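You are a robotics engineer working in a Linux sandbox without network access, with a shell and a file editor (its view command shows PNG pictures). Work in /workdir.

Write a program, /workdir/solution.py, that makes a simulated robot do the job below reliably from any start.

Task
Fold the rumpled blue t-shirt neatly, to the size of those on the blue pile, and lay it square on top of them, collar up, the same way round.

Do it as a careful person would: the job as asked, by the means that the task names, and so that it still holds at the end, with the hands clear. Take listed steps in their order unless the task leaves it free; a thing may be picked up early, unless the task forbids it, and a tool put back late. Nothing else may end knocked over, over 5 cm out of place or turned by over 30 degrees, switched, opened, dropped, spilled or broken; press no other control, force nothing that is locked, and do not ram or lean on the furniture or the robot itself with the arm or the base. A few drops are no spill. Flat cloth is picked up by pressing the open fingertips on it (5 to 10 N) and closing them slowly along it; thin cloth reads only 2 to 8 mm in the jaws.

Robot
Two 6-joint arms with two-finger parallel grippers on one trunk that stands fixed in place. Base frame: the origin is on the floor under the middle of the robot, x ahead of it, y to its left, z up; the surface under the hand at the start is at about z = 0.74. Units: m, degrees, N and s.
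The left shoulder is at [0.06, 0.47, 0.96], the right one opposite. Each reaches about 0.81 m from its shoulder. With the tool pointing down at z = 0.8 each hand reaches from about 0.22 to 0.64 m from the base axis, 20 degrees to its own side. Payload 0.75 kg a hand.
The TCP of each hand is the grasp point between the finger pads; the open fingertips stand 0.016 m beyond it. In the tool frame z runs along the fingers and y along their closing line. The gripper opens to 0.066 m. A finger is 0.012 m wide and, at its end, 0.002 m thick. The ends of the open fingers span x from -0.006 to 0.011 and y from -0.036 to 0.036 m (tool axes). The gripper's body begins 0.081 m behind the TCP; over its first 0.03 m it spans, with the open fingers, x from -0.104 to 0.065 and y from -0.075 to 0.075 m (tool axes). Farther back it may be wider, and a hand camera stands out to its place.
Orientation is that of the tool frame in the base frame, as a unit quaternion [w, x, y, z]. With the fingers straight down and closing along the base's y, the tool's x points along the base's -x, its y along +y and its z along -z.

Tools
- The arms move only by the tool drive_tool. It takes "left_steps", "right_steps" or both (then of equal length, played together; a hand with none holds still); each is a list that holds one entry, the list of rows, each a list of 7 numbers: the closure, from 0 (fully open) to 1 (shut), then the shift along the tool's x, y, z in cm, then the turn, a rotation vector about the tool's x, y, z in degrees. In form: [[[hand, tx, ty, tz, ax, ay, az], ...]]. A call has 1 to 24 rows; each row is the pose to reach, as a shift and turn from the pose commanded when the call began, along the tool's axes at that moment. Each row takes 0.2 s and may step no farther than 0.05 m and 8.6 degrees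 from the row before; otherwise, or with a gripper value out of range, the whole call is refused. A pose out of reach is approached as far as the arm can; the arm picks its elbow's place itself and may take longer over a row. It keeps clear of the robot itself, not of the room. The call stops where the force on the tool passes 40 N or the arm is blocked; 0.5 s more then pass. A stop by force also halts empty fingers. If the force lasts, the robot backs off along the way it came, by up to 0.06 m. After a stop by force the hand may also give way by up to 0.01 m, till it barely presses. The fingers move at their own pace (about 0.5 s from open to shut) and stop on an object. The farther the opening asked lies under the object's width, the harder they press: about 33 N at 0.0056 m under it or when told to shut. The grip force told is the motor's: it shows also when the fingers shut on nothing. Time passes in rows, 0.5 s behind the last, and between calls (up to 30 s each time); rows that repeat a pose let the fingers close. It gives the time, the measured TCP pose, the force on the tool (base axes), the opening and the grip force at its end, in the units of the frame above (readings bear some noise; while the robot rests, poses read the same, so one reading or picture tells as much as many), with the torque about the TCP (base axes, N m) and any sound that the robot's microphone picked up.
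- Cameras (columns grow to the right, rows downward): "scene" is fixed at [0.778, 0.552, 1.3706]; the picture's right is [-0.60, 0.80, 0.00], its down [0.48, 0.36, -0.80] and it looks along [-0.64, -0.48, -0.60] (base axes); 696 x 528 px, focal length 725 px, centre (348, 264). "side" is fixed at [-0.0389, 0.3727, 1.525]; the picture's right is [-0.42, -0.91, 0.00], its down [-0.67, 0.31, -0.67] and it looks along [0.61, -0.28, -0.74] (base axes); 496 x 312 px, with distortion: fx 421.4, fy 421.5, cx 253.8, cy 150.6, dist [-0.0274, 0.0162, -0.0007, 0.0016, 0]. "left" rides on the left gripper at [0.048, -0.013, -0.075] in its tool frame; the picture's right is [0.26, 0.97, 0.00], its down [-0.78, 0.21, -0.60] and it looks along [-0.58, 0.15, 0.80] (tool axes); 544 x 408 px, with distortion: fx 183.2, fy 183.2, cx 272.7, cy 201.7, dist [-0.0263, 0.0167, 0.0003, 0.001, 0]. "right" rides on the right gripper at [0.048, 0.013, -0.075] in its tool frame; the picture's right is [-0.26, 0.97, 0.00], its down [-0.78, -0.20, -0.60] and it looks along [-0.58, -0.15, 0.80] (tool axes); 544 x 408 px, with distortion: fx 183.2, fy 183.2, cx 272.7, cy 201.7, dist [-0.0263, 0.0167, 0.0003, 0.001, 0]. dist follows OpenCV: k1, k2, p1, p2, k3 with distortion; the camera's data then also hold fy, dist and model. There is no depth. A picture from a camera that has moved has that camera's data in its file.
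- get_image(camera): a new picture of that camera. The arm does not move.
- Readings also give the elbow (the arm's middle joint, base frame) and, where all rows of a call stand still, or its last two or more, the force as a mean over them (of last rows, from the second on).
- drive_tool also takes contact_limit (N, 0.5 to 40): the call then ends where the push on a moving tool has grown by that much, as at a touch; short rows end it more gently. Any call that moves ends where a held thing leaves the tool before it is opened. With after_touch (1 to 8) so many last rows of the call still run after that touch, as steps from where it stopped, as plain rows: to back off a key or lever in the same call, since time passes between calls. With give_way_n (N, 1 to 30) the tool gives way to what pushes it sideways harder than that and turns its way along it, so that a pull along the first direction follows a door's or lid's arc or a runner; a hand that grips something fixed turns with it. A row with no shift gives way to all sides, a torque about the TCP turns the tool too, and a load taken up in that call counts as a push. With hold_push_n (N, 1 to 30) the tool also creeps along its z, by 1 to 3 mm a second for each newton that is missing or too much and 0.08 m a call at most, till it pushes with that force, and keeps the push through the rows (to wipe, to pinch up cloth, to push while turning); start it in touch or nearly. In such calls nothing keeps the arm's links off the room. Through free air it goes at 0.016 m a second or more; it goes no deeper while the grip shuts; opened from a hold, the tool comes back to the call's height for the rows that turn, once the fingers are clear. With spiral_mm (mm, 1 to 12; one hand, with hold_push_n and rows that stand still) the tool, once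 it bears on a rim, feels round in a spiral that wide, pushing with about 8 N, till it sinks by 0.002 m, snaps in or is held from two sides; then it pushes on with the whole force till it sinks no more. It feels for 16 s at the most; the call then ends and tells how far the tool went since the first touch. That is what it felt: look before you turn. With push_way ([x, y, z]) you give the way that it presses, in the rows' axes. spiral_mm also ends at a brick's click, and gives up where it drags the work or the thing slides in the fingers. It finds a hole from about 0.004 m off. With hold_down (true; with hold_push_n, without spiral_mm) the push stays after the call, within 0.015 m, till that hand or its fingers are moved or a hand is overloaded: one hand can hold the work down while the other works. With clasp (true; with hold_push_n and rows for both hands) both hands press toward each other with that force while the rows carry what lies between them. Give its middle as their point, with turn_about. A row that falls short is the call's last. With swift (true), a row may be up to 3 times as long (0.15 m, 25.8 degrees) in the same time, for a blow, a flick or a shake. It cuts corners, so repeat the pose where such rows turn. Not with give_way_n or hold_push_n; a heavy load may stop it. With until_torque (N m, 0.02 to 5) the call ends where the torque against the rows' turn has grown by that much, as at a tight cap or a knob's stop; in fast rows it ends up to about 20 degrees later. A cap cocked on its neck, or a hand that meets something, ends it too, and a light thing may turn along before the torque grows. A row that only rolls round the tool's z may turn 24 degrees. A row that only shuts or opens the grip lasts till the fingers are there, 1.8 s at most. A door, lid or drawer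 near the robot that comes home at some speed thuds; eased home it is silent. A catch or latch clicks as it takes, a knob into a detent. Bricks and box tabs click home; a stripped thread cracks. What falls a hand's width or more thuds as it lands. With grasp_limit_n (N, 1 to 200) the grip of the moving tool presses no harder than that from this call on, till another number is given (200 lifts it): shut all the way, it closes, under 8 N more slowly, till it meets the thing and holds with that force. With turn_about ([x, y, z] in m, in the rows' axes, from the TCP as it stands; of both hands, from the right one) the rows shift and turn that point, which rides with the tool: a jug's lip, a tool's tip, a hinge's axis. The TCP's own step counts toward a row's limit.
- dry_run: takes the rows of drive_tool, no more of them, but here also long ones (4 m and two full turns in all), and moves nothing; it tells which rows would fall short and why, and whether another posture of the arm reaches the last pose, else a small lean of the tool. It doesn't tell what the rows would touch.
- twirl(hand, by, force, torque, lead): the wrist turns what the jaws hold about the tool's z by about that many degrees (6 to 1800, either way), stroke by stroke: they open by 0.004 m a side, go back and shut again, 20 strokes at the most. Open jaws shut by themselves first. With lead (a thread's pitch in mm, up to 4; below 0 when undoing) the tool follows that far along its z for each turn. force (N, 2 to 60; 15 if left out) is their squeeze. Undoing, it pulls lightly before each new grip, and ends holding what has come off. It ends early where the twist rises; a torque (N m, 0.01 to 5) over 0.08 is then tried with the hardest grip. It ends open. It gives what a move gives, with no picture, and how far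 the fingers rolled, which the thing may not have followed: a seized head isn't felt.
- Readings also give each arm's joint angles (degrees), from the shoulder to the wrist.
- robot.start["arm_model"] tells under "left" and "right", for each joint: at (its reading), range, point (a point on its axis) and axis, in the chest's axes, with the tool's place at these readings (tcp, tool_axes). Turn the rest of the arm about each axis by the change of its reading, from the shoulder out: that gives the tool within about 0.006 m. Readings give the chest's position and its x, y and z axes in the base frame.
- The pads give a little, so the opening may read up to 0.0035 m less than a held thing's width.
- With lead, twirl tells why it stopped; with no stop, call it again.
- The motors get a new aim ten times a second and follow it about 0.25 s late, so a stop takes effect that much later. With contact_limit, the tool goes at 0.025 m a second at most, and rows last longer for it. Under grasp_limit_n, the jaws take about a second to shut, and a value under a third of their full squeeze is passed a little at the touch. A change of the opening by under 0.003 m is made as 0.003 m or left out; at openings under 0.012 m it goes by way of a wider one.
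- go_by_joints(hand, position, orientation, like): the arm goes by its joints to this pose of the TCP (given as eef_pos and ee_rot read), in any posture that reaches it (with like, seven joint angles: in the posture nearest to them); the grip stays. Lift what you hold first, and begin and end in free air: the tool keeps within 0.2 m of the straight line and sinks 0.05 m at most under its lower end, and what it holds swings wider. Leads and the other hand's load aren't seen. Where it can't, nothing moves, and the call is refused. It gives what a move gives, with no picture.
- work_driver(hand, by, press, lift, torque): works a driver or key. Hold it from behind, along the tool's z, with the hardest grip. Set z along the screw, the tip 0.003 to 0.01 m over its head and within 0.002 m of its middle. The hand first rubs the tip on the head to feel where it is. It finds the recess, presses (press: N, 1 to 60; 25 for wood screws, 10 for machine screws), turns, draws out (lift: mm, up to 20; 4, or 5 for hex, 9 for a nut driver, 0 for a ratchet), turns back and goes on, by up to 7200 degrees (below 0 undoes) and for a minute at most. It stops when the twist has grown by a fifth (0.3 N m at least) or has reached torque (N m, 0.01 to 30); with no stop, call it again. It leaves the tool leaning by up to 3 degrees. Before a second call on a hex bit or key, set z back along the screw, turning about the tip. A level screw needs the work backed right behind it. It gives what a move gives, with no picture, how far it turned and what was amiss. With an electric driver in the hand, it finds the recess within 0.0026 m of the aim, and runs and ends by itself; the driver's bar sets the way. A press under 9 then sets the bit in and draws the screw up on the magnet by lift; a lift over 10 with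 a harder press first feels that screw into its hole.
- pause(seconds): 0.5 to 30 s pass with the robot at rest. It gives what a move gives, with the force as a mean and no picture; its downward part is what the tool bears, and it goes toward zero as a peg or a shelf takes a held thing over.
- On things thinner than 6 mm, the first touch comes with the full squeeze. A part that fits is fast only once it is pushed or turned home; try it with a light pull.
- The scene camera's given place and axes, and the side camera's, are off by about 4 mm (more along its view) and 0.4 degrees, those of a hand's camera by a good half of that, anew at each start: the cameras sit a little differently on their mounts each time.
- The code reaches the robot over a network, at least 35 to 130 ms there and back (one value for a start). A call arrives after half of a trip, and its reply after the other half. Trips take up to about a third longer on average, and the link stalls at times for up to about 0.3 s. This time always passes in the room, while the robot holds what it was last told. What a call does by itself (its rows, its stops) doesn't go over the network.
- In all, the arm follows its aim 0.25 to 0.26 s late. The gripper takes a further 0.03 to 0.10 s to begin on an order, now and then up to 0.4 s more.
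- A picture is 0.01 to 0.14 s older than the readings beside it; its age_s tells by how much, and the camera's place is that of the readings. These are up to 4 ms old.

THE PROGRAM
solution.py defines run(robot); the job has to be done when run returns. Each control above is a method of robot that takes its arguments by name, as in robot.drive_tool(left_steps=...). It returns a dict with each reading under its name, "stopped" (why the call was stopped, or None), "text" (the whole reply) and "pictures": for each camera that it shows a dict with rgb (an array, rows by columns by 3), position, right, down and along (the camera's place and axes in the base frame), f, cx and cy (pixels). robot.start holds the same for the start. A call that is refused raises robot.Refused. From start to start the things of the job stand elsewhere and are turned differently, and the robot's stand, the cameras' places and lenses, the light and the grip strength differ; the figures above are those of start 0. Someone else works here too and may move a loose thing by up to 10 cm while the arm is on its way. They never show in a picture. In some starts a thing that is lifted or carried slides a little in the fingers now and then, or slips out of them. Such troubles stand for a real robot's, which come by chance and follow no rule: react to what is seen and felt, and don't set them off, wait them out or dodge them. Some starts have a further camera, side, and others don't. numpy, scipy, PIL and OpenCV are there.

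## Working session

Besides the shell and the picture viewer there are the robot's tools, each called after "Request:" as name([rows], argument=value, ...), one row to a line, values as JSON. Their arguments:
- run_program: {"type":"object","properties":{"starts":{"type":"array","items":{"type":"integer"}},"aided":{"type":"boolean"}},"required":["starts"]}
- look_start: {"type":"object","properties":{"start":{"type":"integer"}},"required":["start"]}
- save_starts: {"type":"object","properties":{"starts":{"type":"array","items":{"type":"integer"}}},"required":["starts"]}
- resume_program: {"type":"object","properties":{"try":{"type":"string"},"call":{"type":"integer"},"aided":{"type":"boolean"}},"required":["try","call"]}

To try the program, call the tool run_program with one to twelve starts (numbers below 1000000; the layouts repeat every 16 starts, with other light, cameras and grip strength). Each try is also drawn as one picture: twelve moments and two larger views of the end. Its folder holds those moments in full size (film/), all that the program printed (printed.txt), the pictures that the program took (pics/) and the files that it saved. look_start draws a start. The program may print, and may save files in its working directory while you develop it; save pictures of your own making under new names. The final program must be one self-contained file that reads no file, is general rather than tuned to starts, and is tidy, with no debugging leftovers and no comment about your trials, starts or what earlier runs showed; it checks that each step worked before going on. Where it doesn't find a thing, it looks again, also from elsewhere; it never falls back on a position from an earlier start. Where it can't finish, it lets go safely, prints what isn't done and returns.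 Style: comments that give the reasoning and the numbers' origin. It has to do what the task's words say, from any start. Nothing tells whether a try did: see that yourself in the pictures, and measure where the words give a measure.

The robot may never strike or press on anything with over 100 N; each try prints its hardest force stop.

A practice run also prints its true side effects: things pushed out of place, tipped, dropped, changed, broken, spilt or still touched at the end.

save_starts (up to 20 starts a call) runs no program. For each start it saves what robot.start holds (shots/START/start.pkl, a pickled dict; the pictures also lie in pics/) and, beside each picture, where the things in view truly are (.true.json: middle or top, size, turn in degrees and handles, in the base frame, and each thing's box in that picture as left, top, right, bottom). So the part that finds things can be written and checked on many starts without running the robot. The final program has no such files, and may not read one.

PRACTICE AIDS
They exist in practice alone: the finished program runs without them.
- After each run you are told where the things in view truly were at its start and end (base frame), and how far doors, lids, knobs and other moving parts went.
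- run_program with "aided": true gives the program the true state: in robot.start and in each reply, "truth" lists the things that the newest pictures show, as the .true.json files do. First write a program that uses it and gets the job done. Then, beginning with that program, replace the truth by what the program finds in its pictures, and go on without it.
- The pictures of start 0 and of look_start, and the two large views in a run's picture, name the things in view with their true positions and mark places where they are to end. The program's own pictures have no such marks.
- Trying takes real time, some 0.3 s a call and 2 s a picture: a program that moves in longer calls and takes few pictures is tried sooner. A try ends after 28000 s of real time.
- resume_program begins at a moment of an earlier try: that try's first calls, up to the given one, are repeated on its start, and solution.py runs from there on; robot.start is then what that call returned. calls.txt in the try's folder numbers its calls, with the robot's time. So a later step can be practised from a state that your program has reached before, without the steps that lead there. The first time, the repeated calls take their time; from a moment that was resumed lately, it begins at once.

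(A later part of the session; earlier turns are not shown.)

```bash
cd /workdir; python dev/stk.py 022 4 2>&1 | cut -c1-330; for d in runs/022*; do echo == $d; grep -E "^(span|stack|SETB|laid|pack)" $d/dbg.txt | tail -n +2 | cut -c1-190; done
```

```text
== runs/022_start704
pack foot [0.306 0.269] 4.5 0.80797905 width 0.468 collar [ 0.356 -0.014] -2.5 clear 0.118633814 hem -0.042 -0.039 foot [0.006, -0.0, -0.002, -0.001, 0.003]
pack foot [0.307 0.269] 4.5 0.80514324 width 0.472 collar [ 0.356 -0.015] -3.0 clear 0.122092634 hem -0.04 -0.039 foot [0.005, -0.0, -0.002, 0.001, 0.005]
pack foot [0.345 0.202] -21.0 0.9279714 width 0.485 collar [ 0.34  -0.013] -4.5 clear 0.40246952 hem 0.019 0.019 foot [-0.002, -0.0, -0.001, -0.0, -0.002]
span 0.306 L 0.34 hem 0.019 gap 0.062 c -0.016 hangs 1
laid on [ 0.441 -0.333] -72.181
stack [-0.016  0.035] -5.0 0.57986176 overhang 0.027
stack [-0.007  0.025] -4.0 0.8354504 overhang 0.02
== runs/022_start705
SETBACK the shirt has left the right hand
pack foot [0.283 0.312] -0.5 0.837202 width 0.494 collar [0.309 0.005] 5.0 clear 0.043471 hem 0.014 0.107 foot [-0.001, 0.001, -0.005, -0.0, 0.002]
SETBACK the fingers do not get hold of the cloth
pack foot [0.283 0.312] -0.5 0.83953357 width 0.494 collar [0.313 0.049] -6.5 clear 0.04685794 hem 0.015 0.14 foot [-0.001, 0.001, -0.003, -0.0, 0.003]
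pack foot [0.336 0.242] -3.5 0.8343437 width 0.494 collar [0.365 0.033] -4.5 clear 0.041050635 hem -0.086 -0.102 foot [0.003, 0.001, -0.001, 0.002, 0.001]
SETBACK the shirt lies too much in a heap to tell its corner and sleeve
pack foot [0.336 0.243] -3.5 0.8328462 width 0.494 collar [0.343 0.019] -10.0 clear 0.0456499 hem -0.056 -0.068 foot [0.003, 0.001, -0.0, 0.002, 0.001]
SETBACK the shirt lies too much in a heap to tell its corner and sleeve
== runs/022_start706
pack foot [0.296 0.27 ] 0.5 0.8987049 width 0.493 collar [0.347 0.002] -2.5 clear 0.36431238 hem -0.023 -0.009 foot [0.01, 0.003, -0.0, 0.003, 0.004]
pack foot [0.296 0.269] 0.0 0.89795965 width 0.491 collar [0.347 0.006] -1.5 clear 0.3973991 hem -0.028 -0.01 foot [0.008, 0.002, -0.0, 0.004, 0.006]
pack foot [0.345 0.21 ] -20.5 0.9241079 width 0.487 collar [0.361 0.004] -1.0 clear 0.41375035 hem -0.009 -0.002 foot [0.008, 0.001, -0.003, -0.0, 0.001]
span 0.315 L 0.361 hem -0.009 gap 0.05 c -0.018 hangs 1
laid on [ 0.436 -0.335] -76.724
stack [ 0.008 -0.003] -1.0 0.5449185 overhang 0.016
stack [0.01  0.005] -4.0 0.5781594 overhang 0.017
== runs/022_start707
pack foot [0.293 0.262] 1.0 0.95027006 width 0.491 collar [0.367 0.023] 4.5 clear 0.12662552 hem -0.064 -0.057 foot [0.003, -0.001, -0.001, -0.001, 0.001]
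pack foot [0.293 0.262] 1.0 0.9403833 width 0.491 collar [0.367 0.023] 4.0 clear 0.12436539 hem -0.061 -0.056 foot [0.003, -0.0, -0.003, -0.001, 0.004]
pack foot [0.343 0.214] -21.0 0.9286495 width 0.482 collar [0.373 0.013] 2.5 clear 0.42181265 hem -0.032 -0.008 foot [0.004, 0.001, -0.002, 0.001, 0.003]
span 0.335 L 0.373 hem -0.032 gap 0.05 c -0.017 hangs 1
laid on [ 0.427 -0.326] -82.224
stack [-0.    -0.009] 1.0 0.64295965 overhang 0.075
stack [-0.007 -0.027] -2.5 0.7010501 overhang 0.056
== runs/022_start708
pack foot [0.302 0.264] 2.0 0.8305568 width 0.479 collar [0.358 0.016] 1.5 clear 0.1418025 hem -0.057 -0.062 foot [-0.0, -0.003, 0.015, -0.001, -0.003]
pack foot [0.3   0.264] 2.0 0.83008766 width 0.48 collar [0.36  0.016] 1.5 clear 0.15319371 hem -0.057 -0.061 foot [0.001, -0.001, 0.016, -0.001, -0.003]
pack foot [0.344 0.213] -22.0 0.9539407 width 0.489 collar [0.355 0.008] 0.0 clear 0.48105815 hem -0.015 0.0 foot [0.004, 0.001, 0.001, 0.0, -0.002]
span 0.298 L 0.355 hem -0.015 gap 0.055 c -0.02 hangs 1
laid on [ 0.427 -0.328] -72.898
stack [-0.022  0.013] 9.5 0.5173783 overhang 0.046
stack [-0.011 -0.002] 8.0 0.66060346 overhang 0.035
== runs/022_start710
pack foot [0.299 0.262] -1.0 0.82168317 width 0.473 collar [0.335 0.01 ] 0.0 clear 0.31825522 hem -0.01 -0.002 foot [-0.003, 0.006, 0.001, 0.001, 0.004]
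pack foot [0.299 0.261] -1.0 0.8233542 width 0.474 collar [0.335 0.01 ] 0.0 clear 0.322546 hem -0.01 -0.002 foot [-0.003, 0.006, 0.001, 0.001, 0.004]
pack foot [0.343 0.2  ] -20.5 0.9139916 width 0.48 collar [0.347 0.014] 0.0 clear 0.47106013 hem -0.003 0.004 foot [-0.004, -0.001, 0.001, -0.001, -0.001]
span 0.302 L 0.347 hem -0.003 gap 0.05 c -0.014 hangs 1
laid on [ 0.434 -0.336] -74.311
stack [0.002 0.005] -2.5 0.535334 overhang 0.008
stack [-0.006 -0.009] -2.0 0.55744505 overhang 0.019
== runs/022_start712
pack foot [0.302 0.266] 0.0 0.79097587 width 0.469 collar [0.325 0.005] -1.5 clear 0.25312555 hem 0.001 0.009 foot [-0.004, 0.004, -0.004, 0.004, 0.01]
pack foot [0.302 0.267] 0.0 0.79398584 width 0.471 collar [0.325 0.005] -1.5 clear 0.2380825 hem 0.002 0.011 foot [-0.004, 0.004, -0.002, 0.006, 0.008]
pack foot [0.349 0.202] -20.5 0.88394874 width 0.478 collar [ 0.339 -0.004] -2.0 clear 0.5143901 hem 0.031 0.032 foot [-0.005, 0.004, -0.001, -0.001, -0.0]
span 0.32 L 0.339 hem 0.031 gap 0.066 c -0.015 hangs 1
laid on [ 0.433 -0.327] -82.181
stack [-0.024  0.014] -1.5 0.6090934 overhang 0.014
stack [-0.032  0.014] -1.5 0.595857 overhang 0.014
== runs/022_start714
pack foot [0.331 0.224] 4.0 0.85179853 width 0.47 collar [ 0.336 -0.015] -4.5 clear 0.35242948 hem -0.012 -0.008 foot [0.001, 0.0, 0.001, -0.002, 0.0]
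pack foot [0.331 0.225] 4.0 0.85285246 width 0.47 collar [ 0.336 -0.015] -4.5 clear 0.3497125 hem -0.012 -0.006 foot [0.001, -0.002, 0.001, -0.001, -0.0]
pack foot [0.351 0.193] -20.0 0.9212655 width 0.482 collar [ 0.346 -0.02 ] -4.0 clear 0.51321083 hem 0.027 0.029 foot [-0.0, -0.002, 0.002, -0.001, -0.001]
span 0.311 L 0.346 hem 0.027 gap 0.066 c -0.017 hangs 1
laid on [ 0.445 -0.32 ] -84.464
stack [-0.014  0.029] -5.5 0.69369006 overhang 0.016
stack [0.002 0.01 ] -0.5 0.8087334 overhang 0.027
== runs/022_start715
SETBACK stopped in row 1 (left hand): the arm was blocked; the commanded pose is now the measured one
pack foot [0.307 0.288] -1.5 0.66610897 width 0.494 collar [ 0.351 -0.032] -0.5 clear 0.078952804 hem -0.014 -0.011 foot [-0.001, 0.001, 0.003, -0.02, -0.02]
SETBACK the shirt lies too much in a heap to tell its corner and sleeve
pack foot [0.304 0.288] -1.0 0.6617415 width 0.494 collar [ 0.355 -0.034] -0.5 clear 0.07751333 hem -0.017 -0.013 foot [-0.0, 0.001, 0.003, -0.02, -0.02]
SETBACK the shirt lies too much in a heap to tell its corner and sleeve
pack foot [0.304 0.288] -1.0 0.663291 width 0.494 collar [ 0.353 -0.032] -1.0 clear 0.08205322 hem -0.013 -0.01 foot [-0.002, -0.001, 0.002, -0.02, -0.02]
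SETBACK the shirt lies too much in a heap to tell its corner and sleeve
== runs/022_start717
pack foot [0.338 0.213] 1.0 0.8446759 width 0.475 collar [0.369 0.032] 5.5 clear 0.1079065 hem -0.07 -0.07 foot [-0.003, 0.0, 0.002, 0.001, -0.002]
pack foot [0.34  0.214] 1.5 0.8586725 width 0.476 collar [0.369 0.027] 5.0 clear 0.10508897 hem -0.07 -0.069 foot [-0.002, 0.002, 0.0, -0.001, -0.003]
pack foot [0.359 0.19 ] -22.5 0.94837415 width 0.49 collar [0.359 0.01 ] 0.5 clear 0.40461305 hem -0.003 -0.0 foot [0.001, -0.0, -0.001, 0.001, 0.003]
span 0.318 L 0.359 hem -0.003 gap 0.05 c -0.013 hangs 1
laid on [ 0.448 -0.318] -81.572
stack [-0.014  0.009] 2.0 0.61055315 overhang 0.016
stack [-0.01  -0.006] 0.5 0.8155171 overhang 0.011
== runs/022_start718
pack foot [0.344 0.219] 3.5 0.76362365 width 0.47 collar [ 0.339 -0.004] -2.0 clear 0.18150783 hem -0.028 -0.021 foot [-0.003, -0.001, 0.016, -0.002, -0.003]
pack foot [0.344 0.219] 3.5 0.7581975 width 0.47 collar [ 0.339 -0.004] -2.0 clear 0.18271253 hem -0.029 -0.019 foot [-0.003, -0.001, 0.016, -0.003, -0.003]
pack foot [0.36  0.191] -21.5 0.91939276 width 0.486 collar [ 0.344 -0.01 ] -3.5 clear 0.4636053 hem 0.023 0.027 foot [-0.002, -0.001, 0.002, -0.001, 0.001]
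span 0.306 L 0.344 hem 0.023 gap 0.066 c -0.016 hangs 1
laid on [ 0.45  -0.308] -74.506
stack [-0.012  0.009] -4.0 0.5887515 overhang 0.024
stack [-0.007  0.003] 2.5 0.6082203 overhang 0.034
== runs/022_start719
pack foot [0.307 0.258] 2.0 0.87016135 width 0.472 collar [ 0.333 -0.003] -2.0 clear 0.21164693 hem -0.018 -0.007 foot [0.003, -0.002, 0.003, 0.0, -0.0]
pack foot [0.307 0.257] 2.0 0.87263703 width 0.475 collar [ 0.333 -0.003] -2.5 clear 0.2209898 hem -0.015 -0.008 foot [0.003, -0.002, 0.002, 0.0, -0.0]
pack foot [0.347 0.205] -19.5 0.9233233 width 0.476 collar [0.341 0.01 ] -0.5 clear 0.5519745 hem 0.015 0.02 foot [0.002, -0.001, 0.0, 0.001, -0.001]
span 0.299 L 0.341 hem 0.015 gap 0.064 c -0.012 hangs 1
laid on [ 0.428 -0.326] -77.724
stack [-0.022  0.008] 0.5 0.5405894 overhang 0.02
stack [-0.013  0.022] 1.5 0.75807476 overhang 0.027
```

View /workdir/dev/v.png

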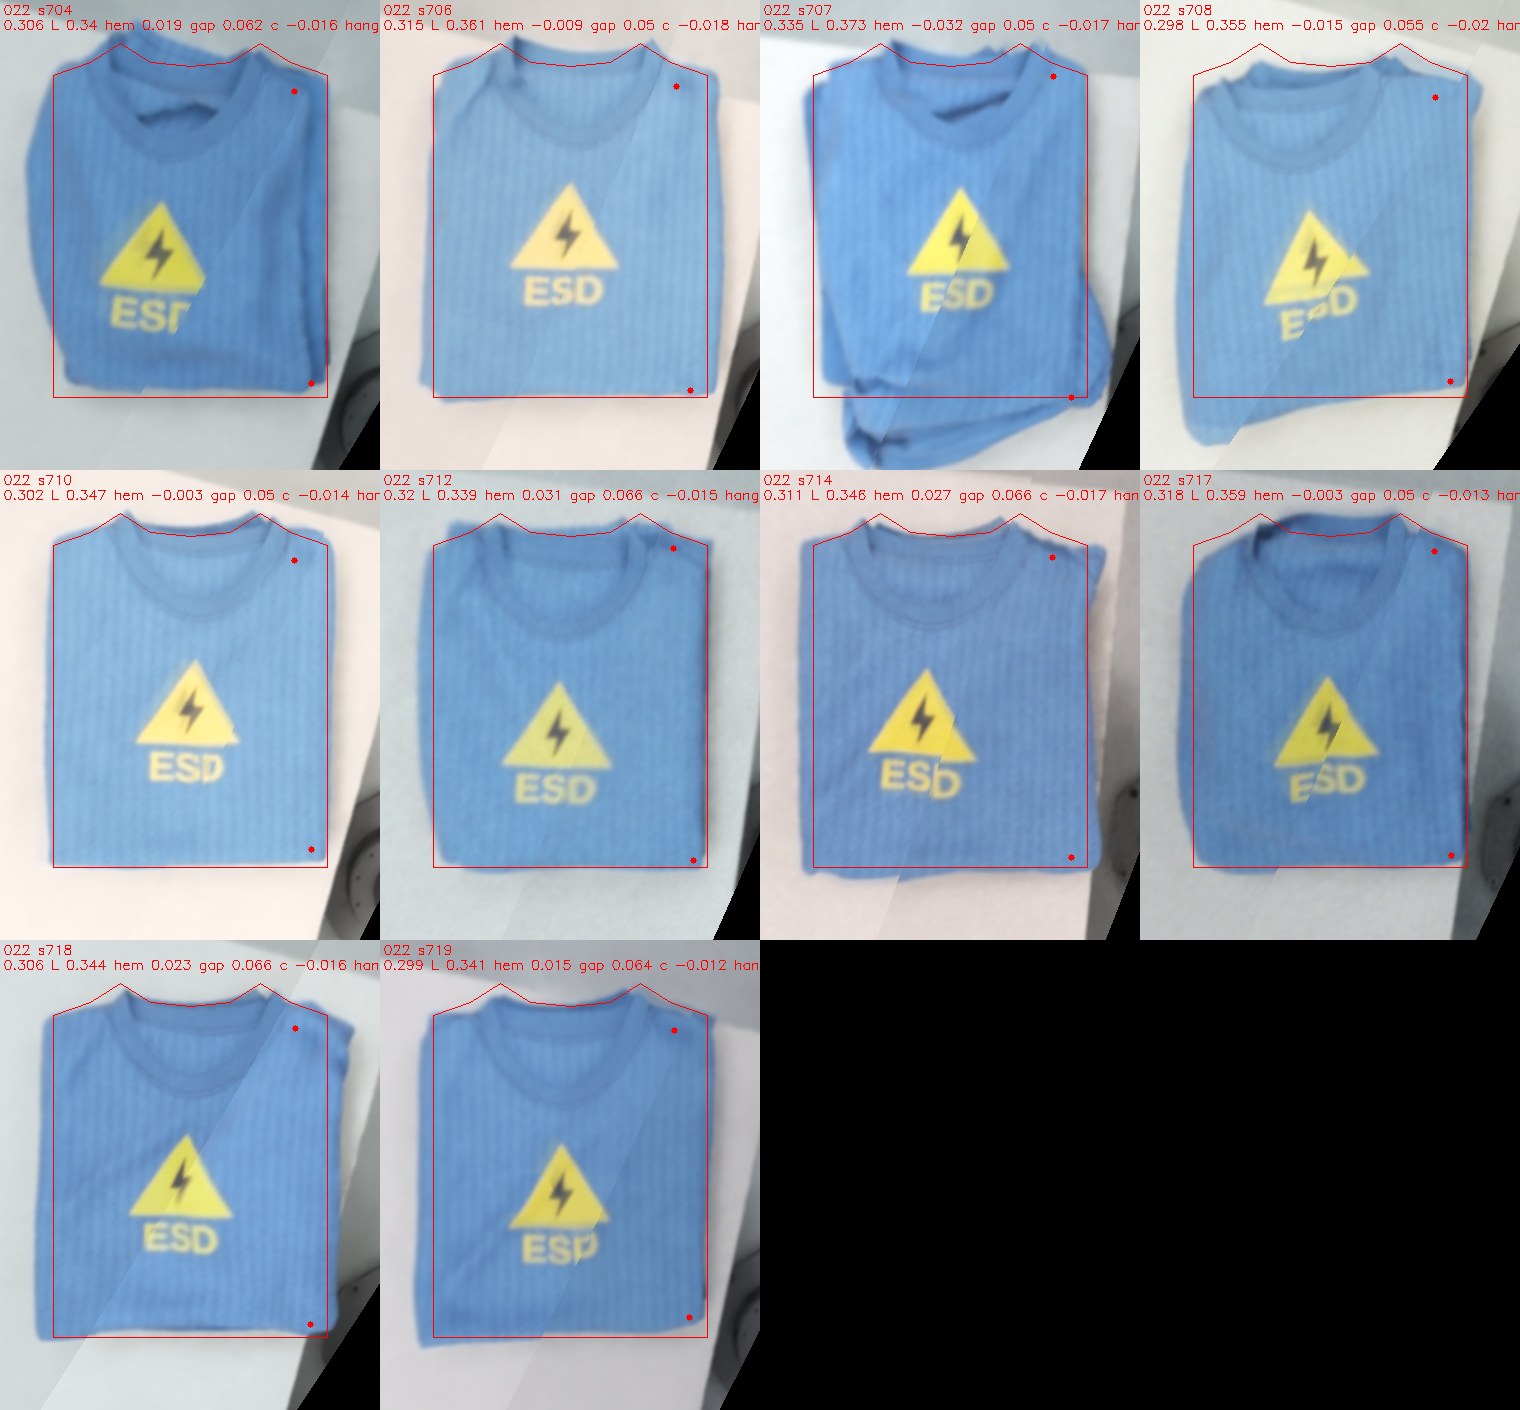

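```bash
cd /workdir && cut -c1-210 runs/022_start715/dbg.txt | head -70
```

```text
variant 7
[1 look t=1.8 real=2]  
    l [0.363 0.332 1.12 ] off [  3.   2. -10.] F[-1.  0. -6.] w0.0 
    r [ 0.361 -0.139  1.086] off [  1.   1. -14.] F[-1. -1. -6.] w0.0 
[4 look t=3.3 real=7]  
    l [0.444 0.303 1.201] off [-6.  3.  1.] F[ -9.   6. -10.] w0.0 
    r [ 0.443 -0.143  1.183] off [-7. -3.  3.] F[-12. -10. -12.] w0.0 
pile [ 0.461 -0.341] 1.0 score 0.88933563
pack foot [0.369 0.122] 7.0 0.39729157 width 0.494 collar [ 0.323 -0.026] 4.0 clear 0.057875786 hem -0.082 -0.072 foot [-0.003, 0.04, 0.04, -0.005, 0.001]
marks 2.806 [0.558 0.4  ] [ 0.451 -0.129] 0.54
[7 pinch t=7.5 real=15]  
    l [0.55  0.39  0.833] off [-6. -4.  3.] F[-13.   2.   1.] w0.0498 
    r [ 0.446 -0.13   0.834] off [-5. -0.  4.] F[-12.  -9.   1.] w0.0502 
[8 pinch t=8.7 real=16]  
    l [0.56  0.39  0.783] off [ 4. -3.  8.] F[ 2. -1.  4.] w0.0498 
    r [ 0.452 -0.124  0.783] off [2. 5. 8.] F[1. 2. 4.] w0.0502 
pinch left [0.556 0.394] shift [ 0.004 -0.   ] agree 0.9879314
pinch right [ 0.451 -0.129] shift [-0.006  0.002] agree 0.97639483
[11 pinch t=9.9 real=23]  
    l [0.56  0.393 0.759] off [ 4. -4.  7.] F[3. 0. 3.] w0.0498 
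    r [ 0.451 -0.129  0.761] off [2. 6. 9.] F[3. 3. 4.] w0.0502 
[12 pinch t=10.6 real=32]  
    l [0.56  0.393 0.745] off [ 4. -4.  7.] F[ 3. -1.  4.] w0.0498 
    r [ 0.45  -0.129  0.743] off [1. 6. 7.] F[-1.  0.  5.] w0.0502 
[15 shut t=18.3 real=200]  
    l [0.561 0.387 0.744] off [  4. -10.   6.] F[ 1. -2. 10.] w0.003 
    r [ 0.452 -0.126  0.741] off [3. 9. 5.] F[-2. -1. 11.] w0.0059 
[16 spread_out t=19.5 real=241]  
    l [0.554 0.384 0.828] off [ -7.  -4. -16.] F[-1.  0. -6.] w0.0026 
    r [ 0.448 -0.129  0.824] off [ -5.  -4. -17.] F[-1. -2. -6.] w0.0053 
[17 spread_out t=20.3 real=267] go_by_joints 
    l [0.554 0.384 0.829] off [ -6.  -4. -15.] F[-1.  0. -7.] w0.0026 
    r [ 0.448 -0.13   0.825] off [ -4.  -4. -16.] F[ 1.  2. -1.] w0.0053 
[18 spread_out t=21.1 real=294] go_by_joints 
    l [0.555 0.385 0.829] off [ -6.  -2. -15.] F[-0. -2. -1.] w0.0026 
    r [ 0.448 -0.13   0.825] off [ -4.  -4. -16.] F[ 4.  3. -1.] w0.0053 
[19 spread_out t=25.2 real=379]  
    l [0.216 0.559 1.339] off [ 3.  4. -1.] F[1. 2. 8.] w0.0026 
    r [0.218 0.016 1.343] off [  6.  16. -27.] F[ 1.  2. -6.] w0.0033 
[20 spread_out t=29.8 real=477]  
    l [0.7   0.547 0.84 ] off [ -5.  -8. -10.] F[-19.  -5.   2.] w0.0026 
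    r [0.656 0.006 1.044] off [-11.   6. -22.] F[-18. -10.  -5.] w0.003 
[21 spread_out t=31.5 real=523]  
    l [0.77  0.548 0.763] off [ -5.  -7. -12.] F[-21.  -4.   5.] w0.0026 
    r [0.669 0.005 0.934] off [ -8.   5. -16.] F[-14.  -7.  -1.] w0.003 
[22 release t=33.3 real=618]  
    l [0.747 0.569 0.789] off [ -18.   -6. -101.] F[ 24.   3. -18.] w0.0297 
[23 look t=34.0 real=648]  stopped in row 1 (left hand): the arm was blocked; the commanded pose 
    l [0.746 0.569 0.79 ] off [ 346.  239. -340.] F[ 8.  2. -1.] w0.0297 
SETBACK stopped in row 1 (left hand): the arm was blocked; the commanded pose is now the measured one
[24 let_go t=34.8 real=659] go_by_joints 
    l [0.745 0.569 0.785] off [-2. -1. -5.] F[-1. -0.  3.] w0.0297 
    r [0.671 0.001 0.934] off [ -6.   1. -16.] F[7. 6. 2.] w0.003 
[25 let_go t=38.0 real=745]  
    l [0.366 0.502 1.119] off [  6.   2. -11.] F[ 1.  0. -5.] w0.0 
[26 let_go t=40.5 real=819]  
    r [0.441 0.097 0.787] off [-9. -3. -3.] F[-12. -19.   3.] w0.003 
[27 release t=42.3 real=844]  
    r [0.442 0.097 0.867] off [ -8.  -3. -38.] F[-2. -2. -6.] w0.03 
[28 look t=44.7 real=847]  
    l [0.359 0.332 1.125] off [-1.  2. -5.] F[-9.  4. -8.] w0.0 
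    r [ 0.359 -0.135  1.081] off [ -1.   5. -19.] F[-1. -1. -6.] w0.0 
[31 look t=46.4 real=852]  
    l [0.448 0.3   1.194] off [-2. -0. -6.] F[-11.   6. -12.] w0.0 
    r [ 0.444 -0.14   1.178] off [-6.  0. -2.] F[-12. -11. -12.] w0.0 
pile [ 0.461 -0.341] 1.0 score 0.8895309
pack foot [0.307 0.288] -1.5 0.66610897 width 0.494 collar [ 0.351 -0.032] -0.5 clear 0.078952804 hem -0.014 -0.011 foot [-0.001, 0.001, 0.003, -0.02, -0.02]
marks -27.278 [0.784 0.484] [ 0.289 -0.022] 0.707
SETBACK the shirt lies too much in a heap to tell its corner and sleeve
[34 look t=48.7 real=857]  
```

```bash
cd /workdir && cut -c1-210 runs/022_start705/dbg.txt | sed -n 15,135p
```

```text
    l [0.628 0.404 0.783] off [ 1. -3.  8.] F[5. 0. 3.] w0.0503 
    r [ 0.432 -0.084  0.784] off [4. 1. 9.] F[3. 3. 3.] w0.0499 
pinch left [0.627 0.407] shift [ 0.002 -0.   ] agree 0.99393946
pinch right [ 0.428 -0.086] shift [-0.002 -0.002] agree 0.9726304
[11 pinch t=9.8 real=23]  
    l [0.626 0.407 0.754] off [-2. -3.  3.] F[-16.   1.   4.] w0.0503 
    r [ 0.429 -0.085  0.76 ] off [4. 2. 9.] F[3. 3. 4.] w0.0499 
[12 pinch t=10.5 real=32]  
    l [0.628 0.407 0.744] off [-3. -2.  2.] F[-19.   2.   4.] w0.0503 
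    r [ 0.428 -0.085  0.746] off [ 4.  3. 10.] F[3. 3. 3.] w0.0499 
[15 shut t=18.0 real=204]  
    l [0.633 0.402 0.742] off [ 2. -7. -0.] F[-10.  -2.  10.] w0.0062 
    r [ 0.429 -0.08   0.743] off [5. 7. 7.] F[2. 3. 8.] w0.0039 
[16 spread_out t=19.6 real=236]  
    l [0.627 0.404 0.823] off [ -6.   2. -19.] F[ 1. -0. -5.] w0.0023 
    r [ 0.425 -0.085  0.825] off [ -4.  -5. -18.] F[-1. -3. -6.] w0.0039 
[17 spread_out t=20.4 real=247] go_by_joints 
    l [0.627 0.404 0.816] off [ -6.   2. -26.] F[19. -2. -1.] w0.0023 
    r [ 0.425 -0.085  0.825] off [ -4.  -5. -17.] F[-1. -2. -5.] w0.0039 
[18 spread_out t=21.3 real=258] go_by_joints 
    l [0.626 0.404 0.816] off [ -6.   2. -26.] F[11. -1. -2.] w0.0023 
    r [ 0.425 -0.085  0.828] off [ -4.  -4. -15.] F[-7. -9. -2.] w0.0039 
[19 spread_out t=25.3 real=326]  
    l [0.269 0.555 1.337] off [ 6.  0. -3.] F[ 6. -0. 13.] w0.0023 
    r [0.271 0.015 1.342] off [  8.  15. -28.] F[ 1.  2. -6.] w0.0039 
[20 spread_out t=30.1 real=401]  stopped in row 19 (right hand): the held thing left the tool; the comm
    l [0.689 0.555 0.826] off [-16.  -0. -24.] F[24.  3. -2.] w0.0023 
    r [0.665 0.003 1.107] off [ -2.   3. -23.] F[-1. -2. -3.] w0.0 
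SETBACK the shirt has left the right hand
[21 let_go t=30.9 real=410] go_by_joints 
    l [0.688 0.554 0.823] off [-1. -0. -3.] F[25.  3. -2.] w0.0023 
    r [0.665 0.003 1.099] off [ 1.  1. -7.] F[-0.  0.  2.] w0.0 
[22 let_go t=34.4 real=452]  
    r [ 0.365 -0.496  1.124] off [ 5.  4. -6.] F[ 8. -0.  4.] w0.0 
[23 let_go t=35.2 real=461] go_by_joints 
    l [0.688 0.554 0.821] off [-2. -0. -5.] F[5. 0. 3.] w0.0023 
    r [ 0.364 -0.498  1.124] off [ 4.  2. -6.] F[ 7. -1.  3.] w0.0 
[24 let_go t=37.6 real=494]  
    l [0.45  0.301 0.79 ] off [ 1.  1. -0.] F[ 3. -1.  4.] w0.0023 
[25 release t=39.4 real=508]  
    l [0.443 0.303 0.883] off [ -6.   3. -22.] F[-0.  1. -6.] w0.0304 
[26 look t=41.9 real=511]  
    l [0.365 0.33  1.114] off [  5.   0. -16.] F[ 0.  1. -7.] w0.0 
    r [ 0.361 -0.144  1.092] off [ 1. -4. -8.] F[ -9. -10.  -8.] w0.0 
[29 look t=43.5 real=516]  
    l [0.448 0.301 1.193] off [-2.  1. -7.] F[-10.   5. -12.] w0.0 
    r [ 0.448 -0.139  1.173] off [-2.  1. -7.] F[-12. -10. -11.] w0.0 
pile [ 0.514 -0.349] 1.0 score 0.8752904
pack foot [0.283 0.312] -0.5 0.837202 width 0.494 collar [0.309 0.005] 5.0 clear 0.043471 hem 0.014 0.107 foot [-0.001, 0.001, -0.005, -0.0, 0.002]
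marks 4.09 [0.673 0.331] [ 0.361 -0.046] 0.49
[32 pinch t=47.2 real=523]  
    l [0.666 0.324 0.82 ] off [ -6.  -1. -10.] F[-23.   7.  -0.] w0.0499 
    r [ 0.358 -0.051  0.824] off [-3. -5. -6.] F[ -8. -12.   0.] w0.0495 
[33 pinch t=48.3 real=527]  
    l [0.67  0.322 0.771] off [-2. -3. -4.] F[ 5. -2.  4.] w0.0499 
    r [ 0.36  -0.047  0.773] off [-1. -1. -2.] F[3. 4. 3.] w0.0495 
pinch left [0.672 0.325] shift [0.006 0.004] agree 0.95816433
pinch right [ 0.361 -0.046] shift [ 0.004 -0.008] agree 0.99347705
[36 pinch t=49.3 real=537]  
    l [0.677 0.33  0.759] off [-2. -2. -5.] F[ 6. -2.  3.] w0.0499 
    r [ 0.359 -0.048  0.758] off [-2. -3. -4.] F[-2. -2.  3.] w0.0495 
[37 pinch t=50.1 real=544]  
    l [0.676 0.331 0.743] off [-5. -1. -6.] F[-22.   7.   4.] w0.0499 
    r [ 0.358 -0.049  0.745] off [-5. -5. -4.] F[-7. -9.  4.] w0.0495 
[40 shut t=57.8 real=665]  
    l [0.679 0.329 0.743] off [-2. -3. -7.] F[12. -4. 11.] w0.0 
    r [ 0.361 -0.044  0.743] off [-2. -1. -6.] F[-3. -4.  9.] w0.0066 
[41 release t=59.5 real=693]  
    l [0.673 0.332 0.821] off [ -7.   0. -23.] F[-3.  0. -5.] w0.03 
[42 pinch t=60.4 real=705] go_by_joints 
    l [0.672 0.332 0.809] off [ -8.   0. -35.] F[27. -7. -2.] w0.03 
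    r [ 0.361 -0.044  0.743] off [-2. -1. 14.] F[-3. -5. 10.] w0.0062 
[43 pinch t=61.6 real=723]  
    l [0.675 0.33  0.82 ] off [ -3.   1. -10.] F[-14.   4.   1.] w0.0499 
[44 pinch t=62.8 real=741]  
    l [0.676 0.33  0.771] off [-2.  0. -4.] F[ 4. -2.  4.] w0.0499 
[45 pinch t=63.6 real=756]  
    l [0.673 0.33  0.754] off [ -7.   1. -10.] F[-22.   6.   4.] w0.0499 
[46 pinch t=64.5 real=771]  
    l [0.679 0.329 0.745] off [ -6.   1. -10.] F[-25.   6.   3.] w0.0499 
[48 shut t=67.0 real=810]  
    l [0.682 0.328 0.743] off [ -3.   0. -12.] F[12. -3. 11.] w0.0 
[49 release t=68.7 real=838]  
    l [0.674 0.33  0.822] off [-11.   2. -23.] F[-3. -1. -5.] w0.03 
   !! slack release left [0.685 0.328 0.729] 0.1
[50 pinch t=69.5 real=851] go_by_joints 
    l [0.68  0.328 0.824] off [ -5.   0. -20.] F[10. -2.  1.] w0.03 
    r [ 0.361 -0.044  0.743] off [-2. -1. 14.] F[-4. -3. 11.] w0.0062 
[51 pinch t=70.8 real=868]  
    l [0.673 0.329 0.821] off [-4. -0. -9.] F[-24.   5.  -1.] w0.0499 
[52 pinch t=71.9 real=885]  
    l [0.675 0.328 0.773] off [-3. -1. -2.] F[ 6. -1.  3.] w0.0499 
[53 pinch t=72.7 real=895]  
    l [0.673 0.33  0.754] off [-9. -1. -8.] F[-22.   6.   3.] w0.0499 
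[54 pinch t=73.6 real=909]  
    l [0.681 0.33  0.745] off [-6. -0. -8.] F[-26.   6.   2.] w0.0499 
[56 shut t=76.1 real=939]  
    l [0.683 0.33  0.743] off [ -3.  -0. -10.] F[ 3. -2.  9.] w0.0 
[57 release t=77.8 real=957]  
    l [0.678 0.332 0.821] off [ -9.   2. -24.] F[ 5. -1. -5.] w0.03 
   !! slack release left [0.686 0.33  0.729] -0.5
SETBACK the fingers do not get hold of the cloth
[58 release t=78.7 real=964] go_by_joints 
    l [0.68  0.332 0.815] off [ -7.   2. -30.] F[22. -6. -1.] w0.03 
    r [ 0.361 -0.044  0.743] off [-2. -0. 14.] F[-2. -2. 10.] w0.0062 
[59 release t=81.8 real=989]  
    l [0.684 0.331 0.924] off [ -2.   1. -36.] F[15. -4. -1.] w0.03 
    r [ 0.357 -0.05   0.829] off [ -6.  -7. -15.] F[-1. -2. -5.] w0.0296 
[60 look t=82.6 real=990] go_by_joints 
    l [0.684 0.331 0.924] off [ -2.   1. -35.] F[14. -4. -3.] w0.03 
    r [ 0.36  -0.046  0.829] off [ -3.  -3. -15.] F[ 7. 10.  0.] w0.0296 
[61 look t=85.7 real=993]  
    l [0.365 0.328 1.118] off [  5.  -2. -12.] F[ 8. -3.  2.] w0.0 
    r [ 0.36  -0.137  1.079] off [  0.   3. -21.] F[-2. -2. -7.] w0.0 
[64 look t=87.2 real=997]  
    l [0.446 0.301 1.192] off [-4.  1. -8.] F[-10.   6. -11.] w0.0 
    r [ 0.444 -0.142  1.171] off [-6. -2. -9.] F[-12. -10. -11.] w0.0 
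pile [ 0.514 -0.349] 1.0 score 0.86872125
pack foot [0.283 0.312] -0.5 0.83953357 width 0.494 collar [0.313 0.049] -6.5 clear 0.04685794 hem 0.015 0.14 foot [-0.001, 0.001, -0.003, -0.0, 0.003]
marks 5.484 [0.667 0.328] [ 0.361 -0.043] 0.481
[67 pinch t=90.8 real=1003]  
```

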